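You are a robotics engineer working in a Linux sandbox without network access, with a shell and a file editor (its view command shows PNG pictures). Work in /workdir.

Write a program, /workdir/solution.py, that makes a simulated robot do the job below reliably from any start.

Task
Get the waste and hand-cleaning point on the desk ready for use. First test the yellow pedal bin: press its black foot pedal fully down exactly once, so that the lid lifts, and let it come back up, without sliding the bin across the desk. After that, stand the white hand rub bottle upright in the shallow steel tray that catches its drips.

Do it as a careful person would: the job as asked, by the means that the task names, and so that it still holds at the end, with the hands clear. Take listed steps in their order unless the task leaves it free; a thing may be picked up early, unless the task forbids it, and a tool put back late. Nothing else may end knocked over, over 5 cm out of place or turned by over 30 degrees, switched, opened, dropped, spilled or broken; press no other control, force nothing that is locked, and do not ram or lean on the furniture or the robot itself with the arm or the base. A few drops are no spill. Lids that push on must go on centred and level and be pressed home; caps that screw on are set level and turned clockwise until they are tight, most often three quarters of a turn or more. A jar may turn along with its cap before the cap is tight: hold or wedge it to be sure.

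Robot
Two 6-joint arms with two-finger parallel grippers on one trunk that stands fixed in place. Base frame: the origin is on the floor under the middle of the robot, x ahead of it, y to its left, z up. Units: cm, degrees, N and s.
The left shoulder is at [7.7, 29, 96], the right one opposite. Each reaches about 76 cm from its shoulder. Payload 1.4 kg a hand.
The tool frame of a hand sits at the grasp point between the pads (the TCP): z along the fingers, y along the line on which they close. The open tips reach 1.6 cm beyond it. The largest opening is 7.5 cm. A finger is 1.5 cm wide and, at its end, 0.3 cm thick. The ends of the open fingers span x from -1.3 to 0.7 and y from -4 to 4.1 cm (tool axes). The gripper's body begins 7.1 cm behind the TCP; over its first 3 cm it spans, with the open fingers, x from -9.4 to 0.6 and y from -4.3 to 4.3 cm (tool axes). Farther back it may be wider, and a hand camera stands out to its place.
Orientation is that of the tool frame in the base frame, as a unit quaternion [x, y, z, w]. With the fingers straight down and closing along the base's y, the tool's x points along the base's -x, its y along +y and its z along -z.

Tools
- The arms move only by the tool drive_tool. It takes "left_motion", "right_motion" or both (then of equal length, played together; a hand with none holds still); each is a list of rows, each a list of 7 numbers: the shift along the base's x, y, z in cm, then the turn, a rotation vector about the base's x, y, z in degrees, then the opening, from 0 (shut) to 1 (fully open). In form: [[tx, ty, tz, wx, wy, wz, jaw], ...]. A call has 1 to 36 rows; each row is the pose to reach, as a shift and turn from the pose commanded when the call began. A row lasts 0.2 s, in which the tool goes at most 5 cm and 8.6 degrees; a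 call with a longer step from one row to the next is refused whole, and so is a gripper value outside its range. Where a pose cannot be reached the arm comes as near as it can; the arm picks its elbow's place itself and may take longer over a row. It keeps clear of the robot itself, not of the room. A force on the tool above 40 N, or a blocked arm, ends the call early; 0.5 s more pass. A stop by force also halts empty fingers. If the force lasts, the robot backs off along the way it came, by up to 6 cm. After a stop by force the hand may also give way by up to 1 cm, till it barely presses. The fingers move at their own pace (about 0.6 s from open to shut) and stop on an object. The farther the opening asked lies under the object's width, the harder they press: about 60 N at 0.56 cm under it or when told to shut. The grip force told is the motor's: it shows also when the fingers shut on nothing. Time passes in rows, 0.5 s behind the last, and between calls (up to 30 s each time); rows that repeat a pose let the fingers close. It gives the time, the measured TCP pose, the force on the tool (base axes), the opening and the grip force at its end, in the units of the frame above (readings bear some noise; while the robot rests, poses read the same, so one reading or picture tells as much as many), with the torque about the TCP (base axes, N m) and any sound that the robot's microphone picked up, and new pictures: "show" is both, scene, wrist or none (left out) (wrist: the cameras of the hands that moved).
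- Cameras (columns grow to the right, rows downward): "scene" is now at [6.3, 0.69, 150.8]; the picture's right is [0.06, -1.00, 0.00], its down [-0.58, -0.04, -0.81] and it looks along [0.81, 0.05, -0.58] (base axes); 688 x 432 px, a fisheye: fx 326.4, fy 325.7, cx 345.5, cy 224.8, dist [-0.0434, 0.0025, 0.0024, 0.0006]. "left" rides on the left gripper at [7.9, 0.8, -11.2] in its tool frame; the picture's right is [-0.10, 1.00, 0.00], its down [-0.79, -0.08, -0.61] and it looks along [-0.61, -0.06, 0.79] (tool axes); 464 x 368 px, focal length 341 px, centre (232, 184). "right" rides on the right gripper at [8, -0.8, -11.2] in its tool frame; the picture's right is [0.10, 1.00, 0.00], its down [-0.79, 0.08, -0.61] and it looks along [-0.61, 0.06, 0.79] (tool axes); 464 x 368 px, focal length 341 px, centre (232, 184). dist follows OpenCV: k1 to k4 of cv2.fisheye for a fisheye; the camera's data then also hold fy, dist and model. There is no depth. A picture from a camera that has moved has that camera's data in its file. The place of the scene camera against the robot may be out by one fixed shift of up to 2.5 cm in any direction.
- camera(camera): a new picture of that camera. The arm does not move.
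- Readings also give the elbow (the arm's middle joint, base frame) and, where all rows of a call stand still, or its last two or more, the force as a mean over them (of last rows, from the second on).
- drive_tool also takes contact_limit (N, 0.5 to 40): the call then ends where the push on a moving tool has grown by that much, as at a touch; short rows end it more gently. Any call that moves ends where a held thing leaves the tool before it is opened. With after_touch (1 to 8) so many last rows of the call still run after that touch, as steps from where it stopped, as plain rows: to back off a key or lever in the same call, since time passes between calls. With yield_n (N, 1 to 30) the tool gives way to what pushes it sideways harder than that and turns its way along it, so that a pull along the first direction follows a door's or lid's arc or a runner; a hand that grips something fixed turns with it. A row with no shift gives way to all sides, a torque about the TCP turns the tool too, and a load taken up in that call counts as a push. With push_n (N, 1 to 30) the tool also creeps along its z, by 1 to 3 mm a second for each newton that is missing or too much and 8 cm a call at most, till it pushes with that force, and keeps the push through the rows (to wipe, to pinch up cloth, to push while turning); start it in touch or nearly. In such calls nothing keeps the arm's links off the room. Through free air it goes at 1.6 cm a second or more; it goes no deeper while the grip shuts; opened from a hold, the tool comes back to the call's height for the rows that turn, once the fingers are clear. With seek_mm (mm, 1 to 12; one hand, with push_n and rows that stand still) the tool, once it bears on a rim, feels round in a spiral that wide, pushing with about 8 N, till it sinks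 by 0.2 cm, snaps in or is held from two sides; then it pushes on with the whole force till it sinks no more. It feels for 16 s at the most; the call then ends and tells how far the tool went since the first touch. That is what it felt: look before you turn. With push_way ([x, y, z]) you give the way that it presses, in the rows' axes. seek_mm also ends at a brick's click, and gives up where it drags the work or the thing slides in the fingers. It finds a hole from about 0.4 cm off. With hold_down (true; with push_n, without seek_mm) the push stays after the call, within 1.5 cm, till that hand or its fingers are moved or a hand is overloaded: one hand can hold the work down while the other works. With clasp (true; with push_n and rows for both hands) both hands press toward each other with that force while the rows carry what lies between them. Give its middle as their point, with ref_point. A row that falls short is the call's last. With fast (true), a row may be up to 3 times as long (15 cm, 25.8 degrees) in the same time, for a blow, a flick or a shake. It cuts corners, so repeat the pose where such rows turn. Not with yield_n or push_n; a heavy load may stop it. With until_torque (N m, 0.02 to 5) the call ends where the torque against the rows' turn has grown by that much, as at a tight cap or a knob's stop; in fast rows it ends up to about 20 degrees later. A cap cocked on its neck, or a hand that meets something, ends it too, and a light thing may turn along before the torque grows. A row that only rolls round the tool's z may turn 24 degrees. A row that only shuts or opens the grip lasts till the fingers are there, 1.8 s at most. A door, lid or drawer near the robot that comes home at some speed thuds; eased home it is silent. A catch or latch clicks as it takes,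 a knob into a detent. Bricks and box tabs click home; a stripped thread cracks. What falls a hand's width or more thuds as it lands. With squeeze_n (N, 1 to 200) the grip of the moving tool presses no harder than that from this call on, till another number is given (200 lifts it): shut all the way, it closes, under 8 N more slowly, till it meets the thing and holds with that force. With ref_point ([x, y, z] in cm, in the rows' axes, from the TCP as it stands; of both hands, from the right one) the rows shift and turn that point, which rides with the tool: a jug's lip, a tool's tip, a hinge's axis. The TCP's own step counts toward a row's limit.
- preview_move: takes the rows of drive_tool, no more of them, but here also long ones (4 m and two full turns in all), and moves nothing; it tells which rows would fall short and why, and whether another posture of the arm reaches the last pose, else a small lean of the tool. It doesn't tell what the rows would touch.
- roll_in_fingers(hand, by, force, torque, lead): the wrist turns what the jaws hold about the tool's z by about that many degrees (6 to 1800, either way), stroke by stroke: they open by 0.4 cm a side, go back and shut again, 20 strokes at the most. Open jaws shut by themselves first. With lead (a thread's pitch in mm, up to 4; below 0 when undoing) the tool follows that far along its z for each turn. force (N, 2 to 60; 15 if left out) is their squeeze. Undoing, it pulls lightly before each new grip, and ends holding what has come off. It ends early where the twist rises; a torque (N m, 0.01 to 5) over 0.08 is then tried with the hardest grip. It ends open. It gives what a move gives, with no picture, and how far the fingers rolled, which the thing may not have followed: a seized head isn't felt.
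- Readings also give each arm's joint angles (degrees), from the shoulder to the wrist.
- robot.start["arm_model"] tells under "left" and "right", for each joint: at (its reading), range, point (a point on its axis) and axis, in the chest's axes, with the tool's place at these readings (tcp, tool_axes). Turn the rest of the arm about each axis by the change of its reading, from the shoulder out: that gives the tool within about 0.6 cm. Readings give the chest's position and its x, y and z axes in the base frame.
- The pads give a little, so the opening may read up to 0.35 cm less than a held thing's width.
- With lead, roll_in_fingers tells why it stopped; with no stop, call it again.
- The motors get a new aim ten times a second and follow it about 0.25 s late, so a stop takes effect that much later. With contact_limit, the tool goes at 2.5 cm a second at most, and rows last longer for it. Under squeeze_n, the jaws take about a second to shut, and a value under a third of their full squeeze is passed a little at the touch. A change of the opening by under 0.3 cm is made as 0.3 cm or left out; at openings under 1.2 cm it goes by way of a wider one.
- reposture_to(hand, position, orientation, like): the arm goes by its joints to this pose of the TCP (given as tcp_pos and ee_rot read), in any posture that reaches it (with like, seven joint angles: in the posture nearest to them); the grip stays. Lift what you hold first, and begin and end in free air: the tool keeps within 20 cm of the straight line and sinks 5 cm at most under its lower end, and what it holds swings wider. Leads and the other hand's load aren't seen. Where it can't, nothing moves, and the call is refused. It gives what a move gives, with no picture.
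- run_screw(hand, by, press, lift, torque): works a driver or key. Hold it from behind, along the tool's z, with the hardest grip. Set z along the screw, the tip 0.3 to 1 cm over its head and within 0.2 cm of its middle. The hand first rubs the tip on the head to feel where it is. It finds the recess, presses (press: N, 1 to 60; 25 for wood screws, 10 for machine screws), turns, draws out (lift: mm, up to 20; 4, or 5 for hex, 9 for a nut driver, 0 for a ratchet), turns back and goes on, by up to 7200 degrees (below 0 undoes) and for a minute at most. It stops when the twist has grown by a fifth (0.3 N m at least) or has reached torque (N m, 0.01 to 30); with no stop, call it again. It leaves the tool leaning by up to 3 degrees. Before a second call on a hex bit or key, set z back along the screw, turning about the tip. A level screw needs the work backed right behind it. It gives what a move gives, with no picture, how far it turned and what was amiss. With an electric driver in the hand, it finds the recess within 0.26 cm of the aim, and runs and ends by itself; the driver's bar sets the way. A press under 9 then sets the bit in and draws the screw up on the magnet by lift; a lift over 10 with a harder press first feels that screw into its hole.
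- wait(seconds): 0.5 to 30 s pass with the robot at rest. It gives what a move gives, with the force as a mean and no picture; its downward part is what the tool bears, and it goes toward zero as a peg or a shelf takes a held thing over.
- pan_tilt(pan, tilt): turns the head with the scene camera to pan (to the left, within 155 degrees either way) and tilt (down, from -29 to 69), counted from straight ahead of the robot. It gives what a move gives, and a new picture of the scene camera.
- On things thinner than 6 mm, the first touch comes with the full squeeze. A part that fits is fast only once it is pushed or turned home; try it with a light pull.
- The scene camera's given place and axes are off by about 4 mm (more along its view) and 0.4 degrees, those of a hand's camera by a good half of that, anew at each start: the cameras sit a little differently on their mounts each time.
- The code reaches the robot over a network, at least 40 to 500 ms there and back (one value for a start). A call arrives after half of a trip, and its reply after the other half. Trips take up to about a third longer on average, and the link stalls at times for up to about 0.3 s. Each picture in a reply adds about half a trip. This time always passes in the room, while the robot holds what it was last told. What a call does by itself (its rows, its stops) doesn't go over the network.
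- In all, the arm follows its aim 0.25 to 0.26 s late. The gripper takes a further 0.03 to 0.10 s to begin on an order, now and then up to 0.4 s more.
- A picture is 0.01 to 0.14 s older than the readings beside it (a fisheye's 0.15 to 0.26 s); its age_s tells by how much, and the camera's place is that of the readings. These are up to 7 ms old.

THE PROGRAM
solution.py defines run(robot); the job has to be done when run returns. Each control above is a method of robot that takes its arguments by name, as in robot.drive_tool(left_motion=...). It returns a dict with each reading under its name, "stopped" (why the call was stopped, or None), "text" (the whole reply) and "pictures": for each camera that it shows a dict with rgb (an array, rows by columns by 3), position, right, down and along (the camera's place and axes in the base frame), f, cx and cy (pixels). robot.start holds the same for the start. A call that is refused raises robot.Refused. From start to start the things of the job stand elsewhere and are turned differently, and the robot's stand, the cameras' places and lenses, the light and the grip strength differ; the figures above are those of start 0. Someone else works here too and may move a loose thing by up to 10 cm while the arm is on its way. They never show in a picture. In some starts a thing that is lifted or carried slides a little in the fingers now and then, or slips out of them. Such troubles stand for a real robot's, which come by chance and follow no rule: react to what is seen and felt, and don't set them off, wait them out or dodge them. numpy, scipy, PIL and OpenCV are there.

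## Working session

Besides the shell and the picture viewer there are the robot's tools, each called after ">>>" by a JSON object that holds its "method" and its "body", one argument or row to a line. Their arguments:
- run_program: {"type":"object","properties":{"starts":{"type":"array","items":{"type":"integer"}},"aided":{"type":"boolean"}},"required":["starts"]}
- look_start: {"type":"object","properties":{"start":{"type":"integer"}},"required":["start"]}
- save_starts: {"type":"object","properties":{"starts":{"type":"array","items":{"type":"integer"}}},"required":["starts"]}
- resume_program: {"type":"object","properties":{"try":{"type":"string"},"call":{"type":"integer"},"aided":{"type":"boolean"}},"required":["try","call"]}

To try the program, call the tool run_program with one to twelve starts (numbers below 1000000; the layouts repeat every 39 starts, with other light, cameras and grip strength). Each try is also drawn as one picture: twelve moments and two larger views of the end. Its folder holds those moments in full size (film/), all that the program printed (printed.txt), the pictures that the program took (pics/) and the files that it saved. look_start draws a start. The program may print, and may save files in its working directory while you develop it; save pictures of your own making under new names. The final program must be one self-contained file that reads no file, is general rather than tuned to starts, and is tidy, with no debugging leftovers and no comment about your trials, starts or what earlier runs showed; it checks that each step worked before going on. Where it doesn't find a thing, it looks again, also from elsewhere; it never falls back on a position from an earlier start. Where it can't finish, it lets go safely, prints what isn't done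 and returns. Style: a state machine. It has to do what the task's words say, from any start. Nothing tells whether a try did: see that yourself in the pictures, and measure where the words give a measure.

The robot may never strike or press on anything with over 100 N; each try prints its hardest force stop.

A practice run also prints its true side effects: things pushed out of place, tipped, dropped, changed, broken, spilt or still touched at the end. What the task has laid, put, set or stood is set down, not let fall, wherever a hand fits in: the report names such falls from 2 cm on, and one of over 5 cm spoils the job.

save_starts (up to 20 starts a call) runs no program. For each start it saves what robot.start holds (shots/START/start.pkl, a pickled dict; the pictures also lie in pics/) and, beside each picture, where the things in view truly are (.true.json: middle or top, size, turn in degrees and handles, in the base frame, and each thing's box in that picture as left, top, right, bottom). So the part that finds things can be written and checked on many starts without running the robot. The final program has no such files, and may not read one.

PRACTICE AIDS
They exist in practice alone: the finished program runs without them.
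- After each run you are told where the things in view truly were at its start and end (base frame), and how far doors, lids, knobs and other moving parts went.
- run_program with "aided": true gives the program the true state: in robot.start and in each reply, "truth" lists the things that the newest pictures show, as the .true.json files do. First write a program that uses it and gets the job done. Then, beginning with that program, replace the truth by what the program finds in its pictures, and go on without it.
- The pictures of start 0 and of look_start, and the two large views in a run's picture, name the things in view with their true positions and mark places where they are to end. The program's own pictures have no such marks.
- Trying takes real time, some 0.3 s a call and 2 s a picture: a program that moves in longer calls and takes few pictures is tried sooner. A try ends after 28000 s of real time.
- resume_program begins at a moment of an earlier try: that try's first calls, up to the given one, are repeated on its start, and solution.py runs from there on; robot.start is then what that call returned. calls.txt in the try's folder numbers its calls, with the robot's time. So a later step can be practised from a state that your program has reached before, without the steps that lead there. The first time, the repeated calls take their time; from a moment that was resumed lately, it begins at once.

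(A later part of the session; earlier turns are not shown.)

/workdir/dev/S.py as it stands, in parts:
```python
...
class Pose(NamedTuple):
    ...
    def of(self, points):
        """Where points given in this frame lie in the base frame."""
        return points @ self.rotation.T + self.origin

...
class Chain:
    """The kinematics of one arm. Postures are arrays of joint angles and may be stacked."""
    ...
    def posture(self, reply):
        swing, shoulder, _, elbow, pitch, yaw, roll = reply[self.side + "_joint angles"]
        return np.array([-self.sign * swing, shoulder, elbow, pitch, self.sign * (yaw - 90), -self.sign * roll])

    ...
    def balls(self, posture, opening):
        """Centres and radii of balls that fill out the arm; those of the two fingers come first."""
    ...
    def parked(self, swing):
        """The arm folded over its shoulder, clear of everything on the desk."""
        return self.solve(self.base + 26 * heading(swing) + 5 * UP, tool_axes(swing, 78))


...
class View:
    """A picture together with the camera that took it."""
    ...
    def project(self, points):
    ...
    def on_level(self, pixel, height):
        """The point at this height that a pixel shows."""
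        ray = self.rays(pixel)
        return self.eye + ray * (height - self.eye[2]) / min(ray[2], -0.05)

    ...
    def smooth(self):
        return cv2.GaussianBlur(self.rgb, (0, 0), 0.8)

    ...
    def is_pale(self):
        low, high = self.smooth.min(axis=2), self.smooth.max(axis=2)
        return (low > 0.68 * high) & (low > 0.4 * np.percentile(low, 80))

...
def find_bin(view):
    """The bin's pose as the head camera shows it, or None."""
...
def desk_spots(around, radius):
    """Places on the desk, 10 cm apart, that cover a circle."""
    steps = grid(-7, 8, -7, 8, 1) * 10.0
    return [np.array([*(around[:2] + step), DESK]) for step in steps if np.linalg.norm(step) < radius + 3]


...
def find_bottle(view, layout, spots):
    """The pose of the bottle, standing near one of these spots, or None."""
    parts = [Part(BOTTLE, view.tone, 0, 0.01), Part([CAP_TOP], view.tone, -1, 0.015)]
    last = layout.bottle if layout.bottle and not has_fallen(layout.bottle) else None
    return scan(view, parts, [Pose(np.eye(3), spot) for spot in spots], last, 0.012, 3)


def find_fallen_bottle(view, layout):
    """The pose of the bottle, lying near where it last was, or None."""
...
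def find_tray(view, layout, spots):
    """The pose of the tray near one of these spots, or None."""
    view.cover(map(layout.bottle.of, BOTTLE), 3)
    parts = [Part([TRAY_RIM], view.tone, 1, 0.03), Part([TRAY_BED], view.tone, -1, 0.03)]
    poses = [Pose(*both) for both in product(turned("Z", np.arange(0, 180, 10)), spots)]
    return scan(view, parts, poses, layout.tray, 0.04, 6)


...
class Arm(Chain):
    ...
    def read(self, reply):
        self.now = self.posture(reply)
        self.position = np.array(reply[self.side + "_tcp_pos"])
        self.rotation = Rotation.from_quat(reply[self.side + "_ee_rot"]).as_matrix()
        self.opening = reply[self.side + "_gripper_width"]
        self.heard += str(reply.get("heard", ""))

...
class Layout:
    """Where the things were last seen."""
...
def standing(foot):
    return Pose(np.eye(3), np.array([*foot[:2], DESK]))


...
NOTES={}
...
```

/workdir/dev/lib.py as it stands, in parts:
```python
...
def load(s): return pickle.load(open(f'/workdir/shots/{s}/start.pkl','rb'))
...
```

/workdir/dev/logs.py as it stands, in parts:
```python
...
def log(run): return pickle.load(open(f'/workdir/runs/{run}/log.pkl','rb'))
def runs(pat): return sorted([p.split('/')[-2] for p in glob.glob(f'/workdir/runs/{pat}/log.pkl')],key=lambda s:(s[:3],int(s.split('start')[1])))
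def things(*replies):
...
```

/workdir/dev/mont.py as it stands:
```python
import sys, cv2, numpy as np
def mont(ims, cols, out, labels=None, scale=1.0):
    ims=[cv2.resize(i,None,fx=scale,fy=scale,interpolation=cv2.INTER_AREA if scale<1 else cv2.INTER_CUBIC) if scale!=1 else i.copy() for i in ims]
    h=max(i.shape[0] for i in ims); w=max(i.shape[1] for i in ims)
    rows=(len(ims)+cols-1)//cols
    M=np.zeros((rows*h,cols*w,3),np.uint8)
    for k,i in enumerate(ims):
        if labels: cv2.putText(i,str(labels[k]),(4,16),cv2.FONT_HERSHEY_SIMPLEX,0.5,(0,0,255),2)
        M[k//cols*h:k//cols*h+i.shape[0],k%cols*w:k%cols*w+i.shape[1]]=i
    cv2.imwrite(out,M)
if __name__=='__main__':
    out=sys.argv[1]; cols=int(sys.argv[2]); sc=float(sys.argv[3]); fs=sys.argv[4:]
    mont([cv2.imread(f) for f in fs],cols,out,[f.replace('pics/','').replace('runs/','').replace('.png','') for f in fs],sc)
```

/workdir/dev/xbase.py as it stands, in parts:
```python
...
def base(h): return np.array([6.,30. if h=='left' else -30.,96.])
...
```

View /workdir/view/z.png

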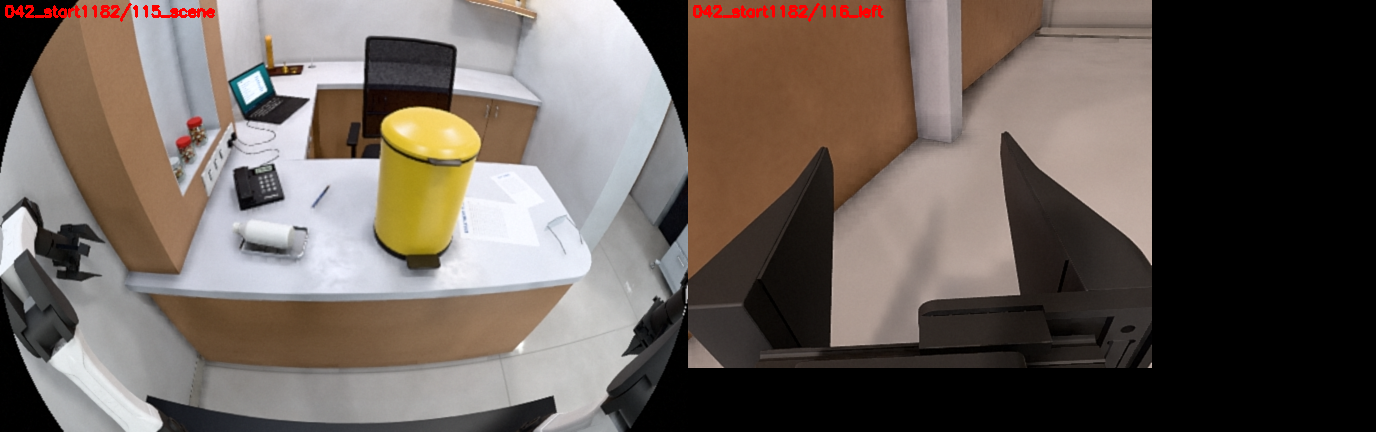

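```bash
cd /workdir/dev; cat logs.py; cat lib.py | head -50
```

```text
import pickle,glob,numpy as np
def log(run): return pickle.load(open(f'/workdir/runs/{run}/log.pkl','rb'))
def runs(pat): return sorted([p.split('/')[-2] for p in glob.glob(f'/workdir/runs/{pat}/log.pkl')],key=lambda s:(s[:3],int(s.split('start')[1])))
def things(*replies):
    out={}
    for r in replies:
        for t in r.get('truth',[]):
            n=t['name']
            k='pedal' if 'pedal' in n else 'bottle' if 'bottle' in n else 'lid' if 'bin lid' in n else 'tray' if 'instrument tray' in n else n
            if k=='tray': t=dict(t); t['centre']=list(t.get('centre',t.get('top'))[:2])+[75]
            out[k]=t
    return out
def surveys(pat):
    for run in runs(pat):
        L=log(run); T=things(*[r for n,_,r in L[:8] if n!='note'])
        for i,(n,k,r) in enumerate(L[:8]):
            if n=='pan_tilt': yield run,r,T
import json,pickle,numpy as np,cv2
from scipy.spatial.transform import Rotation as Rot
def load(s): return pickle.load(open(f'/workdir/shots/{s}/start.pkl','rb'))
def truth(s):
    out={}
    for c in ('scene','left','right'):
        for t in json.load(open(f'/workdir/shots/{s}/pics/000_{c}.true.json'))['things']:
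            if 'pedal' in t['name']: out.setdefault('pedal',t)
            elif 'bottle' in t['name']: out.setdefault('bottle',t)
            elif 'tray' in t['name'] and 'centre' in t: out.setdefault('tray',t)
            else: out.setdefault(t['name'],t)
    return out
def project(p,P):
    P=np.asarray(P,float)-p['position']
    x,y,z=P@np.asarray(p['right']),P@np.asarray(p['down']),P@np.asarray(p['along'])
    if p.get('model')=='fisheye':
        r=np.hypot(x,y)+1e-9; th=np.arctan2(r,z); k=p['dist']
        d=th*(1+k[0]*th**2+k[1]*th**4+k[2]*th**6+k[3]*th**8)/r
        return np.stack([p['f']*x*d+p['cx'],p['fy']*y*d+p['cy']],-1)
    return np.stack([p['f']*x/z+p['cx'],p['f']*y/z+p['cy']],-1)
def topdown(p,z=75,xr=(-10,130),yr=(-100,100),res=0.25):
    xs=np.arange(xr[1],xr[0],-res); ys=np.arange(yr[1],yr[0],-res)
    X,Y=np.meshgrid(xs,ys,indexing='ij')
    uv=project(p,np.stack([X,Y,np.full_like(X,z)],-1)).astype(np.float32)
    im=cv2.remap(p['rgb'],uv[...,0],uv[...,1],cv2.INTER_CUBIC)
    return im,lambda x,y:(int(round((yr[1]-y)/res)),int(round((xr[1]-x)/res)))
```

```bash
cd /workdir/dev && cat > t37.py <<'E'
from logs import *
import os,glob
for run in sorted(glob.glob('/workdir/runs/0[2-3]*')):
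    if not os.path.exists(run+'/log.pkl'): continue
    try: L=list(log(run))
    except Exception as e:
        try: L=list(log(os.path.basename(run)))
        except Exception as e: print(run,'?',e); continue
    hits=[(r.get('t'),x) for n,k,r in L if n!='note' and isinstance(r,dict) for x in r if 'leant' in str(x) or 'struck' in str(x) or 'touch' in str(x)]
    print(os.path.basename(run),hits if hits else '',end='\n' if hits else ' ')
E
python3 t37.py
```

```text
020_start1119  020_start1120  020_start1121  020_start1122  020_start1124  020_start1125  020_start1131  020_start1132  020_start1133  020_start1134  020_start1136  020_start1137  021_start103  021_start1125  021_start1135  021_start1139  022_start1120  022_start1121  022_start1124  022_start1125  022_start1128  022_start1130  022_start1131  022_start1136  022_start1139  022_start88  023_start111  023_start1120  023_start1124  023_start1125  023_start1131  023_start1136  023_start72  024_start1120  024_start1125  024_start1128  024_start1131  024_start1141  026_start1144  030_start1120  030_start1125  030_start1131  030_start1144  031_start1120  031_start1125  031_start1131  031_start1144  033_start0  033_start10  033_start13  033_start16  033_start19  033_start2  033_start22  033_start24  033_start3  033_start5  033_start7  033_start8  034_start0  035_start13  035_start16  035_start19  035_start2  035_start24  035_start26  035_start29  035_start3  035_start35  035_start5  035_start7  035_start8  036_start13  036_start24  037_start11  037_start17  037_start2  037_start26  037_start29  037_start5  037_start7  037_start8  038_start12  038_start18  038_start24  038_start25  038_start33  038_start6  039_start33  
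```

```bash
cd /workdir/dev; cat h_log.py; cat > t37.py <<'E'
from logs import *
import os,glob,collections,re
C=collections.Counter(); n_runs=0
for run in runs('0[1-3]*'):
    n_runs+=1
    for e in log(run):
        if len(e)!=3: continue
        n,k,r=e
        if n=='note' or not isinstance(r,dict): continue
        for line in list(map(str,r))+str(r.get('text','')).split('\n'):
            key=re.sub(r'[-\d.]+','#',line.split(':')[0])
            C[key]+=1
            if 'leant' in line: print(run,r.get('t'),line)
print(n_runs); print([(k,v) for k,v in C.items() if v<2000])
E
python3 t37.py
```

```text
import pickle as _pickle
np.set_printoptions(precision=2, suppress=True, linewidth=200)
LOG = []
class _Spy:
    def __init__(s, robot):
        s._r = robot; s.start = robot.start; s.Refused = robot.Refused
        LOG.append(('start', {}, dict(robot.start)))
    def __getattr__(s, name):
        f = getattr(s._r, name)
        def call(**k):
            r = f(**k); LOG.append((name, k, dict(r))); return r
        return call
def _plain(x): return [_plain(y) for y in x] if isinstance(x, (list, tuple)) else x
def note(tag, **k):
    f = k.pop('fit', None)
    if f is not None: k['trace'] = [(lambda u: u[f.view.shows(u)])(f.trace(i)[1]) for i in range(len(f.parts))]; k['hidden'] = np.packbits(f.view.hidden)
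    LOG.append(('note', tag, {a: _plain(b) for a, b in k.items()}))
MOST_SETBACKS = 5
_run = run
def run(robot):
    try: _run(_Spy(robot))
    except Exception as e:
        import traceback; print('CRASH', repr(e)[:150], [(f.name, f.lineno) for f in traceback.extract_tb(e.__traceback__)[-3:]])
    finally: _pickle.dump(LOG, open('log.pkl', 'wb'))Traceback (most recent call last):
  File "/workdir/dev/t37.py", line 6, in <module>
    for e in log(run):
             ~~~^^^^^
  File "/workdir/dev/logs.py", line 2, in log
    def log(run): return pickle.load(open(f'/workdir/runs/{run}/log.pkl','rb'))
                         ~~~~~~~~~~~^^^^^^^^^^^^^^^^^^^^^^^^^^^^^^^^^^^^^^^^^^^
EOFError: Ran out of input
```

```bash
cd /workdir && python3 dev/mont.py view/z.png 1 2.0 runs/041_start1182/pics/107_scene.png; cat runs/041_start1182/pics/107_scene.json
```

```text
{"position": [2.95, 6.52, 149.03], "right": [0.654, -0.7565, 0.0], "down": [-0.5358, -0.4632, -0.7059], "along": [0.534, 0.4617, -0.7083], "f": 326.4, "cx": 345.5, "cy": 224.8, "fy": 325.7, "dist": [-0.0434, 0.0025, 0.0024, 0.0006], "model": "fisheye", "age_s": 0.209}
```

View /workdir/view/z.png

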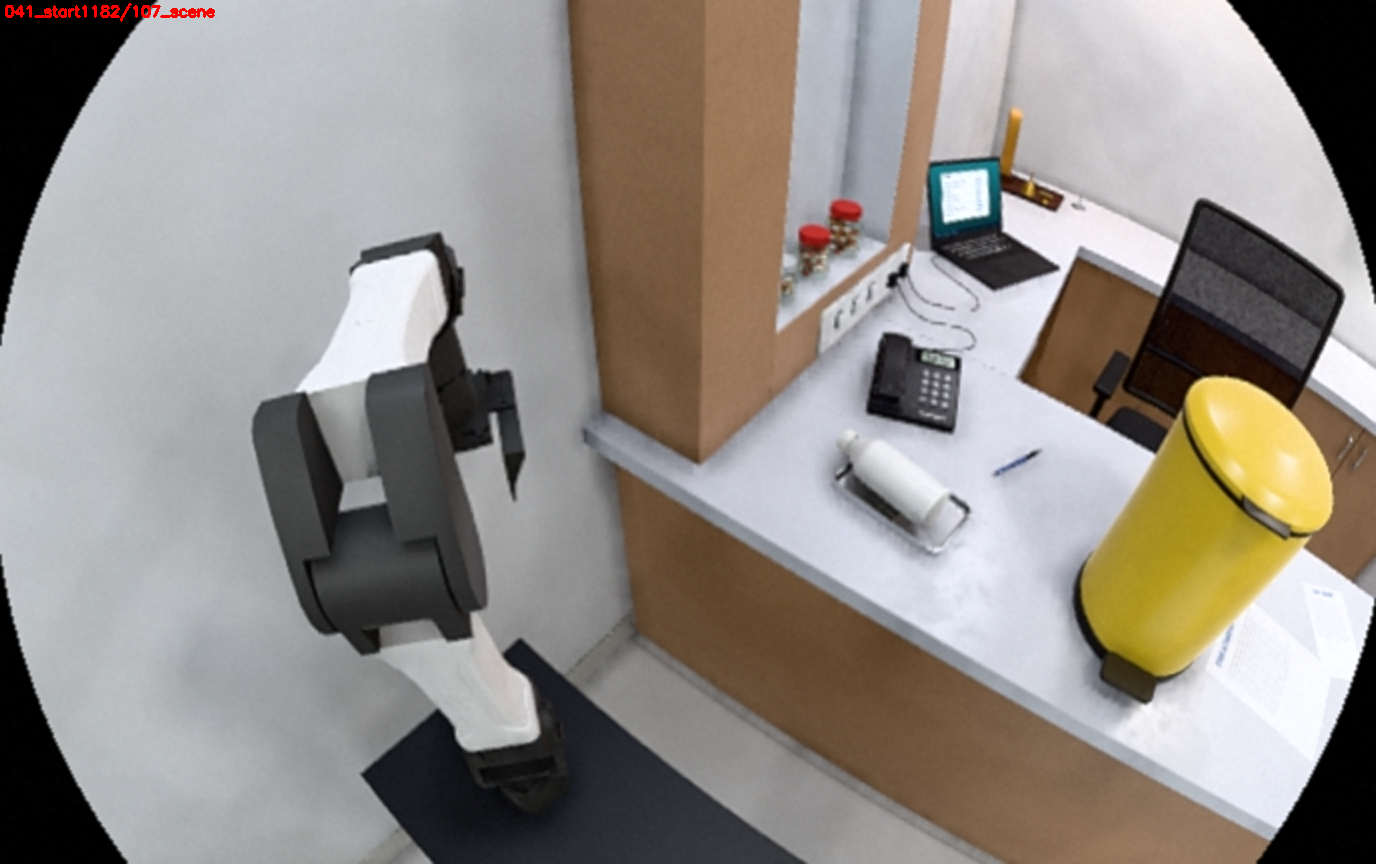

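```bash
cd /workdir/dev && sed -i "s/    for e in log(run):/    try: L=log(run)\n    except Exception: continue\n    for e in L:/" t37.py && python3 t37.py; cat > t38.py <<'E'
import json,cv2,numpy as np,S,pickle
np.set_printoptions(precision=1,suppress=True)
def pic(f):
    p=json.load(open(f+'.json')); p['rgb']=cv2.imread(f+'.png')[...,::-1]; return p
if __name__=='__main__':
    v=S.View(pic('/workdir/runs/041_start1182/pics/107_scene'))
    for n,px,h in [('col corner',(700,461),75),('col wall',(603,410),75),('col back',(830,345),75),('floor corner',(637,634),0),('floor wall',(575,690),0),('desk edge',(586,428),75),('edge2',(1270,822),75)]:
        print(n,v.on_level(np.array(px)/2-0.25,h))
    c=S.Chain(pickle.load(open('/workdir/shots/12/start.pkl','rb')),'left')
    q=c.posture({'left_joint angles':[-52.6, 27.4, 0.0, 66.1, 66.1, 67.1, 42.1]})
    ce,r=c.balls(q,7.5); print('max x',(ce[:,0]+r).max(),ce[(ce[:,0]+r).argmax()],'max y',(ce[:,1]+r).max(),ce[(ce[:,1]+r).argmax()])
    for sw in (56,76,90,115,135):
        ce,r=c.balls(c.parked(sw),7.5); print(sw,(ce[:,1]+r).max(), (np.linalg.norm(ce[:,:2]-c.base[:2],axis=1)+r).max())
E
python3 t38.py
```

```text
186
[('arm_model', 183), ('left_mean force', 1130), ('right_mean force', 1130), ('heard', 498), ('stopped in row # (left hand)', 70), ('left hand out of reach, approached as far as the arm can', 4), ('stops so far', 68), ('stopped in row # (right hand)', 16)]
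col corner [57.7 51.9 75. ]
col wall [56.1 72.4 75. ]
col back [98.6 53.  75. ]
floor corner [55.2 70.   0. ]
floor wall [32.9 70.2  0. ]
desk edge [51.1 71.3 75. ]
edge2 [ 55.8 -59.   75. ]
max x 44.32802510458818 [ 43.5  59.3 103.8] max y 71.03599739244939 [ 34.5  67.3 119. ]
56 60.669915618500006 36.219534109185474
76 65.26356496662916 36.21953410918548
90 66.22953410918548 36.219534109185474
115 63.18270699395876 36.21953410918549
135 57.094105836162086 36.21953410918549
```

```bash
cd /workdir && P=runs/041_start1182/pics; python3 dev/mont.py view/z.png 3 0.9 $P/090_left.png $P/096_left.png $P/126_left.png $P/143_left.png $P/172_left.png $P/175_left.png; cd dev; cat t31.py; cat > t39.py <<'E'
from t38 import *
P='/workdir/runs/041_start1182/pics/'
L=S.Layout(); b=S.find_bin(S.View(pic(P+'047_scene'))); sh=(S.DESK-b.origin[2])*S.UP
V=lambda n:S.View(pic(P+'%03d_scene'%n),sh)
L.bin=b._replace(origin=b.origin+sh); spots=S.desk_spots(L.bin.of(S.PEDAL_SPOT),60)
L.bottle=S.find_bottle(V(50),L,spots); L.tray=S.find_tray(V(51),L,spots); print(L.bottle.origin,L.tray.origin)
for n in (85,108,121,138,155,167,187,195):
    f=S.find_fallen_bottle(V(n),L)
    if f: L.bottle=f; print(n,'foot',f.origin,'cap',f.of(17.7*S.UP),'%.2f'%max(x[0] for x in S.NOTES['scan']['fits']))
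E
python3 t39.py
```

```text
# lying-bottle finder scores
from vis import *; from logs import *; import S,time,sys,pickle
from multiprocessing import Pool
np.set_printoptions(precision=1,suppress=True)
def one(run):
    L=log(run); P=[r for n,k,r in L if n in('camera','pan_tilt') and 'scene' in r['pictures']]
    r=P[-1] if 'start16' not in run else P[15]
    T=things(r); lay=Layout()
    sv=[x for n,k,x in L if n=='note' and k=='survey'][0]
    lay.bin,lay.bottle,lay.tray=(Pose(*sv[k]) for k in('bin','bottle','tray'))
    v=View(r['pictures']['scene']); b=find_bin(v); v=View(r['pictures']['scene'],(DESK-b.origin[2])*UP)
    off=np.r_[(lay.bottle.origin-things(*P[:3])['bottle']['centre'])[:2],0]
    i=[j for j,(n,k,x) in enumerate(L) if n=='note' and k=='state' and x['state']=='PUT_BOTTLE_BACK'][0]; lost=np.array([x for n,k,x in L[:i] if n=='drive_tool'][-1][('right' if run.endswith('t5') else 'left')+'_tcp_pos'])
    spots=desk_spots(lay.bin.of(PEDAL_SPOT),60); lay.bottle=standing(lay.tray.origin)
    t=time.time(); find_bottle(v,lay,spots); s0=max(x[0] for x in S.NOTES['scan']['fits']); t1=time.time()
    poses=[Pose(R,spot+BOTTLE_RADIUS*UP) for R,spot in product(turned('ZY',np.arange(0,360,5),90),desk_spots(lost,25))]
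    B=BOTTLE[0]; top=Part([B[B[:,2]>13],*BOTTLE[1:]],v.tone,0,.01,behind=(0,)); p=scan(v,[Part([B[B[:,2]<14.1]],v.tone,0,.01,behind=(1,))]+[top]*int(sys.argv[1]) if int(sys.argv[1]) else [Part(BOTTLE,v.tone,0,.01)],poses,None,.012,3); F=sorted(S.NOTES['scan']['fits'],key=lambda x:-x[0]); p=F[0][1]
    other=[x[0] for x in F if np.linalg.norm(x[1].of(18*UP)-p.of(18*UP))>3][:1]
    lay.bottle=p; tr=find_tray(v,lay,spots); st=max(x[0] for x in S.NOTES['scan']['fits'])
    return '%s stand %.2f lie %.2f next %s t %.1f %.1f head %.0f err %s tray %.2f %s'%(run[9:],s0,F[0][0],np.round(other,2).tolist(),t1-t,time.time()-t1,bearing(p.rotation[:,2]),round(np.linalg.norm(p.of(9.5*UP)-off-T['bottle']['centre']),1) if 'bottle' in T else None,st,tr and tr.origin-lay.tray.origin),(run,lay.bin,lay.tray,p,F[0][0],L[0][2]['arm_model'],L[0][2]['chest position'])
out=[]
with Pool(2) as P:
    for s,o in P.imap(one,runs('034*')+runs('035*')): print(s); out.append(o)
pickle.dump(out,open('lying.pkl','wb'))
[64.4  5.7 75. ] [69.9 22.7 75. ]
85 foot [70.1 30.4 78.4] cap [67.6 12.8 78.4] 0.27
108 foot [71.5 30.8 78.4] cap [67.9 13.5 78.4] 0.30
121 foot [91.1 48.7 78.4] cap [107.1  56.3  78.4] 0.40
138 foot [100.   54.5  78.4] cap [117.7  54.4  78.4] 0.55
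155 foot [98.3 53.6 78.4] cap [115.9  55.4  78.4] 0.55
167 foot [99.7 54.3 78.4] cap [117.4  54.4  78.4] 0.51
187 foot [98.9 53.9 78.4] cap [116.6  54.4  78.4] 0.52
195 foot [99.7 54.2 78.4] cap [117.4  54.4  78.4] 0.53
```

View /workdir/view/z.png

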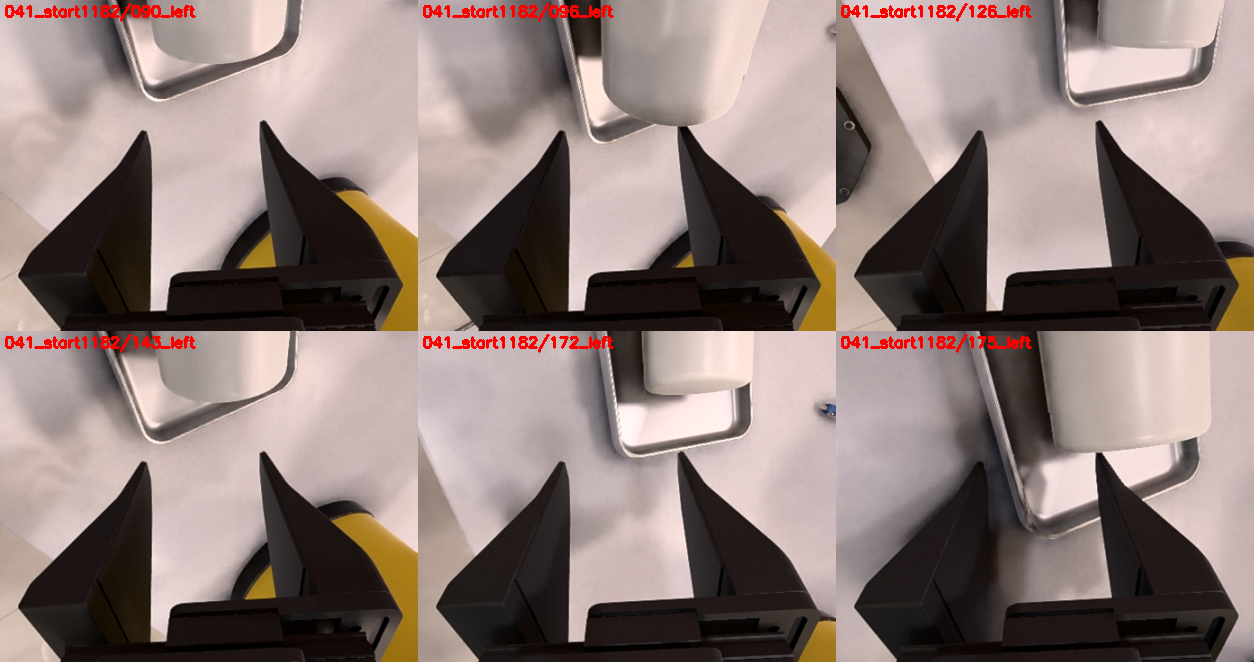

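```bash
cd /workdir/dev && cat > t40.py <<'E'
from logs import *
np.set_printoptions(precision=1,suppress=True,linewidth=200)
for run in runs('0[1-3]*'):
    try: L=log(run)
    except Exception: continue
    st=''; prev=None
    for i,e in enumerate(L):
        if len(e)!=3: continue
        n,k,r=e
        if n=='note' and k=='state': st=r['state']
        if n=='drive_tool':
            key=[x for x in k if 'motion' in x][0]; s=key[:-7]
            if r['stopped'] and 'left the tool' in r['stopped']:
                print(run,st[:8],r['stopped'][11:17],'of',len(k[key]),'moved',np.array(r[s+'_tcp_pos'])-prev[s+'_tcp_pos'],'of',np.array(k[key][-1][:3]),'w',r[s+'_gripper_width'],r[s+'_finger_force'],r.get('heard',''))
            prev=r
E
python3 t40.py
```

```text
013_start47 CARRY_BO row 3  of 3 moved [0.5 0.5 1.8] of [-0.8  0.2 -1.4] w 0.0 31.6 
013_start47 LIFT_BOT row 10 of 10 moved [2.  0.7 4.5] of [2.3 0.7 5.2] w 0.0 38.3 
014_start80 LIFT_BOT row 1  of 6 moved [ 0.3 -0.1  0.7] of [-0.3  0.2  4.2] w 0.0 42.9 
014_start84 LIFT_BOT row 4  of 5 moved [ 1.5 -0.9  7. ] of [-0.2  0.1  3.2] w 0.0 46.1 
014_start86 CARRY_BO row 5  of 5 moved [3.5 6.1 3.2] of [ 1.9  6.  -0.3] w 0.0 38.2 
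015_start94 LIFT_BOT row 5  of 5 moved [ 1.4 -0.5  7.8] of [-0.2  0.1  3.2] w 0.0 46.2 
015_start94 CARRY_BO row 4  of 10 moved [3.1 4.5 2.8] of [ 5.1 15.8 -0.4] w 0.0 45.8 
015_start95 LIFT_BOT row 4  of 5 moved [ 1.7 -0.8  7.3] of [-0.2  0.1  3.4] w 0.0 41.3 
016_start92 LIFT_BOT row 5  of 5 moved [ 1.2 -0.7  7.6] of [-0.2  0.1  3. ] w 0.0 41.4 
016_start99 LIFT_BOT row 5  of 5 moved [ 1.5 -0.6  8.2] of [-0.2  0.1  3.6] w 0.0 40.7 
016_start99 LIFT_BOT row 5  of 5 moved [ 1.8 -0.6  7.2] of [-0.2  0.1  3.1] w 0.0 43.2 
016_start99 LIFT_BOT row 5  of 5 moved [ 1.8 -0.6  8.1] of [-0.2  0.1  3.4] w 0.0 42.2 
016_start102 LIFT_BOT row 5  of 5 moved [ 0.9 -0.7  9.2] of [-0.2  0.1  3.1] w 0.0 43.0 
017_start92 CARRY_BO row 4  of 4 moved [3.7 4.1 3.6] of [ 2.3  4.6 -1.1] w 0.0 41.7 
017_start92 CARRY_BO row 4  of 4 moved [2.7 2.9 3.1] of [1.9 4.  0.1] w 0.0 37.0 
017_start114 LIFT_BOT row 5  of 5 moved [ 1.5 -0.4  7.5] of [-0.2  0.1  3.2] w 0.0 40.0 
017_start114 LIFT_BOT row 5  of 5 moved [ 1.3 -0.3  7.9] of [-0.2  0.   3.2] w 0.0 39.6 
018_start1123 LIFT_BOT row 2  of 2 moved [-0.2  0.   8.1] of [-0.2  0.   0.7] w 0.0 41.9 
018_start1123 LIFT_BOT row 5  of 5 moved [-0.1  0.3 11.9] of [-0.2  0.1  3.5] w 0.0 44.6 
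018_start1123 CARRY_BO row 4  of 8 moved [-4.6 12.3  7.2] of [-10.1  25.6  -2. ] w 0.0 41.0 
018_start1123 LIFT_BOT row 5  of 5 moved [ 0.6 -0.1 12. ] of [-0.3  0.1  3.4] w 0.0 41.3 
018_start1126 CARRY_BO row 3  of 6 moved [4.9 9.1 7.2] of [ 6.  17.4 -0.9] w 0.0 39.4 
018_start1128 LIFT_BOT row 4  of 5 moved [ 1.7 -0.6  7.3] of [-0.2  0.1  3.5] w 0.0 39.7 
019_start1138 LIFT_BOT row 5  of 5 moved [ 1.4 -0.7  8. ] of [-0.2  0.1  3.5] w 0.0 44.1 
019_start1139 LIFT_BOT row 5  of 5 moved [1.8 0.5 6.6] of [-0.2 -0.1  3.5] w 0.0 33.5 
020_start1133 LIFT_BOT row 12 of 12 moved [ 1.4 -0.9  5.2] of [ 1.5 -1.   7.1] w 0.0 40.8 
020_start1133 WITHDRAW row 1  of 6 moved [-0.1  0.3  0. ] of [-5.7  4.6  3.8] w 0.0 40.5 
020_start1133 LIFT_BOT row 2  of 2 moved [ 0.7 -0.7  5. ] of [-0.4 -0.3  0.2] w 0.0 45.0 
020_start1133 LIFT_BOT row 6  of 6 moved [ 1.1 -0.6  7.1] of [-0.2  0.2  4.4] w 0.0 44.8 
033_start10 LIFT_BOT row 5  of 5 moved [ 1.4 -0.9  7.5] of [-0.2  0.1  3.4] w 0.0 40.7 
033_start10 LIFT_BOT row 5  of 5 moved [ 1.1 -0.7  8.3] of [-0.2  0.1  3.4] w 0.0 41.0 
033_start22 LIFT_BOT row 5  of 5 moved [ 1.2 -0.6  8.3] of [-0.2  0.1  3.4] w 0.0 40.5 
035_start16 CARRY_BO row 4  of 4 moved [4.9 9.5 2.8] of [ 3.7 10.4 -0.9] w 0.0 40.8 
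037_start11 STAND_BO row 5  of 5 moved [1.7 0.4 1.5] of [ 0.3 -0.8 -1.8] w 0.0 32.8 
037_start11 CARRY_BO row 4  of 7 moved [ 2.2 14.8  6.5] of [ 1.3 24.5 -1.2] w 0.0 41.8 
037_start29 LIFT_BOT row 5  of 5 moved [ 1.3 -0.9  7.8] of [-0.2  0.1  3.5] w 0.0 44.7 
039_start33 LIFT_BOT row 5  of 5 moved [ 1.2 -1.   7. ] of [-0.2  0.1  3.5] w 0.0 30.7 
```

```bash
cd /workdir/dev && ls ../runs/032_start1155/pics/*.png | xargs -n1 basename | tr '\n' ' ' | cut -c1-700; echo; cat > t41.py <<'E'
# data set: (name, old pic, new pics (default head pose first), layout bits, truth)
from logs import *; from t38 import pic; import S,pickle
D=[]
for run in runs('03[4-9]*'):
    L=log(run)
    sv=[i for i,(n,k,x) in enumerate(L) if n=='note' and k=='state' and x['state']=='SURVEY']
    def pics(i):
        out=[]
        for n,k,r in L[i+1:]:
            if n=='note' and k=='state': break
            if n in('camera','pan_tilt'): out.append(r)
        return out
    old=pics(sv[0])[0]
    for i in sv[1:]:
        P=pics(i); T=things(*P)
        if 'bottle' not in T or T['bottle']['centre'][2]<83:
            D.append((run,old['pictures']['scene'],[p['pictures']['scene'] for p in P],T['bottle']['centre'] if 'bottle' in T else None,things(*pics(sv[0]))['bottle']['centre'],L[0][2])); break
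        old=P[0]
for run,o,ns,t,h,lay in [('041_start1182',49,range(81,85),[71.1,26.6,78.7],[65,6.2,84.5],12)]:
    f=lambda n:pic('/workdir/runs/%s/pics/%03d_scene'%(run,n))
    D.append((run,f(o),[f(n) for n in ns],t,h,pickle.load(open('/workdir/shots/%d/start.pkl'%lay,'rb'))))
out=[]
for run,old,new,t,h,start in D:
    lay=S.Layout(); b=S.find_bin(S.View(old)); sh=(S.DESK-b.origin[2])*S.UP
    lay.bin=b._replace(origin=b.origin+sh); spots=S.desk_spots(lay.bin.of(S.PEDAL_SPOT),60)
    lay.bottle=lay.home=S.find_bottle(S.View(old,sh),lay,spots); lay.tray=S.find_tray(S.View(old,sh),lay,spots)
    t=None if t is None else np.array(t)+np.r_[(lay.bottle.origin-h)[:2],0]
    uniq=[]
    for p in new:
        if not any(np.allclose(p['along'],q['along'],atol=.02) for q in uniq): uniq.append(p)
    print(run,None if t is None else t.round(1),None if t is None else round(np.linalg.norm((t-lay.tray.origin)[:2])),len(uniq),np.abs(np.array(old['along'])-new[0]['along']).max())
    out.append(dict(run=run,old=old,new=uniq,truth=t,shift=sh,bin=tuple(lay.bin),bottle=tuple(lay.bottle),tray=tuple(lay.tray),start={k:start[k] for k in('arm_model','chest position')}))
pickle.dump(out,open('fallen.pkl','wb'))
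E
python3 t41.py
```

```text
000_left.png 000_right.png 000_scene.png 001_scene.png 005_scene.png 006_scene.png 007_scene.png 008_scene.png 011_scene.png 013_right.png 017_right.png 019_right.png 034_scene.png 036_scene.png 046_scene.png 047_scene.png 048_scene.png 049_scene.png 050_scene.png 053_scene.png 054_left.png 058_left.png 062_left.png 064_scene.png 066_left.png 073_scene.png 074_scene.png 075_scene.png 076_scene.png 077_scene.png 080_scene.png 082_left.png 085_left.png 088_left.png 090_scene.png 092_left.png 097_left.png 102_scene.png 103_scene.png 104_scene.png 105_scene.png 106_scene.png 107_scene.png 108_scene.png 109_scene.png 112_scene.png 113_scene.png 114_scene.png 115_scene.png 116_scene.png 117_scene.

034_start0 [72.6  7.7 78.4] 20 1 0.00010000000000010001
035_start2 [52.4 -6.  78.3] 21 1 9.999999999998899e-05
035_start3 [18.  48.6  3.4] 56 1 9.999999999998899e-05
035_start5 [ 61.6 -38.4  78.8] 3 1 0.00020000000000003348Traceback (most recent call last):
  File "/workdir/dev/t41.py", line 26, in <module>
    lay.bottle=lay.home=S.find_bottle(S.View(old,sh),lay,spots); lay.tray=S.find_tray(S.View(old,sh),lay,spots)
                                                                          ~~~~~~~~~~~^^^^^^^^^^^^^^^^^^^^^^^^^^
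  File "/workdir/dev/S.py", line 627, in find_tray
    view.cover(map(layout.bottle.of, BOTTLE), 3)
                   ^^^^^^^^^^^^^^^^
AttributeError: 'NoneType' object has no attribute 'of'
```

```bash
cd /workdir/dev && python3 tl.py 035_start7 SURVEY REACH | head -14; python3 - <<'E'
s=open('t41.py').read()
s=s.replace("lay.bottle=lay.home=S.find_bottle(S.View(old,sh),lay,spots); lay.tray","lay.bottle=lay.home=S.find_bottle(S.View(old,sh),lay,spots) or print('  none',max(x[0] for x in S.NOTES['scan']['fits'])) or S.standing(np.array(h)); lay.tray")
s=s.replace("[65,6.2,84.5],12)]","[65,6.2,84.5],12),('032_start1155',75,range(105,109),None,[0,0,0],24)]")
open('t41.py','w').write(s)
E
python3 t41.py
```

```text
== 035_start7
SURVEY
    scene -0.0 [52.8, 7.6, 84.5] 0
      bin [0.9 0.9 1. ]
    scene -0.0 [52.8, 7.6, 84.5] 0
    scene -0.0 [52.8, 7.6, 84.5] 0
    scene -0.0 [52.8, 7.6, 84.5] 0
      scan 0.18
    scene -0.0 [52.8, 7.6, 84.5] 0
      scan 0.20
    scene -0.0 [52.8, 7.6, 84.5] 0
      scan 0.23
    scene -0.0 [52.8, 7.6, 84.5] 0
      scan 0.52
034_start0 [72.6  7.7 78.4] 20 1 0.00010000000000010001
035_start2 [52.4 -6.  78.3] 21 1 9.999999999998899e-05
035_start3 [18.  48.6  3.4] 56 1 9.999999999998899e-05
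035_start5 [ 61.6 -38.4  78.8] 3 1 0.00020000000000003348
  none 0.19342488259510227
035_start7 [52.5 10.7 78.4] 24 1 0.0008000000000000229
035_start13 [56.1 -9.2 78.4] 25 1 9.999999999998899e-05
035_start16 [56.7  8.1 78.4] 21 4 0.0
035_start19 [32.8 50.7  3.4] 46 1 9.999999999999593e-05
035_start24 [ 64.9 -10.7  78.4] 22 1 9.999999999998899e-05
  none 0.24533112285191605
035_start26 [50.3  6.6 78.4] 24 1 0.0006000000000000033
035_start29 [59.6 19.4 78.8] 3 1 9.999999999998899e-05
035_start35 [74.4 10.4 78.4] 21 1 0.00010000000000010001
036_start13 [56.3 -8.9 78.4] 25 4 0.00010000000000010001
036_start24 [ 63.7 -11.   78.4] 22 4 9.999999999998899e-05
037_start2 [ 49.3 -53.6   3.4] 68 4 0.00010000000000010001
037_start5 [ 64.3 -40.7  78.8] 3 4 0.0001000000000000445
  none 0.20401994537698417
037_start7 [51.7 10.8 78.4] 25 4 0.0011000000000000176
037_start8 [43.7 35.9 78.4] 24 4 0.00010000000000010001
037_start11 [59.5 -8.6 78.4] 25 4 0.00010000000000000286
037_start17 [53.3 -0.7 78.4] 21 4 9.999999999998899e-05
  none 0.205487660023472
037_start26 [50.3  6.4 78.4] 24 4 0.0016999999999999238
037_start29 [58.4 20.5 78.8] 4 4 0.0
038_start6 [70.5 38.2 79. ] 12 4 9.999999999998899e-05
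038_start12 [73.5 27.  78.8] 5 4 9.999999999998899e-05
038_start18 [78.2 33.2 78.4] 19 4 0.00010000000000000286
038_start24 [ 64.6 -10.5  78.4] 22 4 9.999999999998899e-05
038_start25 [50.6 39.5 78.4] 26 4 9.999999999998899e-05
038_start33 [  81.4 -119.9    9.7] 87 4 9.999999999998899e-05
039_start33 [ 68.8 -39.6  79.7] 9 4 0.0
041_start1182 [70.5 26.1 78.7] 3 4 0.0
032_start1155 None None 4 0.0
```

```bash
cd /workdir/dev && cat > t42.py <<'E'
from logs import *; import S,cv2; from mont import mont
ims=[];labs=[]
for run in ('035_start7','035_start26'):
    L=log(run); P=[r for n,k,r in L if n in('camera','pan_tilt') and 'scene' in r['pictures']]
    print(run,[round(max([f[0] for f in x['fits']],default=0),2) for n,k,x in L if n=='note' and k=='scan'][:9],[k for n,k,r in L if n=='pan_tilt'][:7])
    c=np.array(things(*P[:3])['bottle']['centre'])
    for r in (P[3],P[6]):
        v=S.View(r['pictures']['scene']); x,y=v.project(c).astype(int)
        sl=np.s_[y-50:y+50,x-50:x+50]
        ims+=[v.rgb[sl][...,::-1].astype(np.uint8),np.repeat(v.is_pale[sl][...,None],3,2).astype(np.uint8)*255]; labs+=[run[4:],'pale']
        print(v.smooth[y,x],np.percentile(v.smooth.min(2),80))
mont(ims,4,'/workdir/view/z.png',labs,3)
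E
python3 t42.py
```

```text
035_start7 [np.float64(0.18), np.float64(0.2), np.float64(0.23), np.float64(0.52), np.float64(0.55)] [{'pan': -10.3, 'tilt': 35}, {'pan': 10.722343914453665, 'tilt': 45}, {'pan': 30.722343914453667, 'tilt': 55}, {'pan': -14.277656085546335, 'tilt': 38}, {'pan': 50.72234391445367, 'tilt': 45}, {'pan': 10.722343914453665, 'tilt': 45}]
[214.17807 221.03116 232.19406] 231.22119
[206.89326 214.59709 226.20477] 232.48251
035_start26 [np.float64(0.28), np.float64(0.3), np.float64(0.33), np.float64(0.35), np.float64(0.74)] [{'pan': 28.1, 'tilt': 35}, {'pan': 5.2754781153500705, 'tilt': 45}, {'pan': 25.27547811535007, 'tilt': 55}, {'pan': -19.72452188464993, 'tilt': 38}, {'pan': 45.27547811535007, 'tilt': 45}, {'pan': 5.2754781153500705, 'tilt': 45}]
[181.84734 185.365   186.38222] 186.85724
[167.38266 170.26247 171.73889] 187.5298
```

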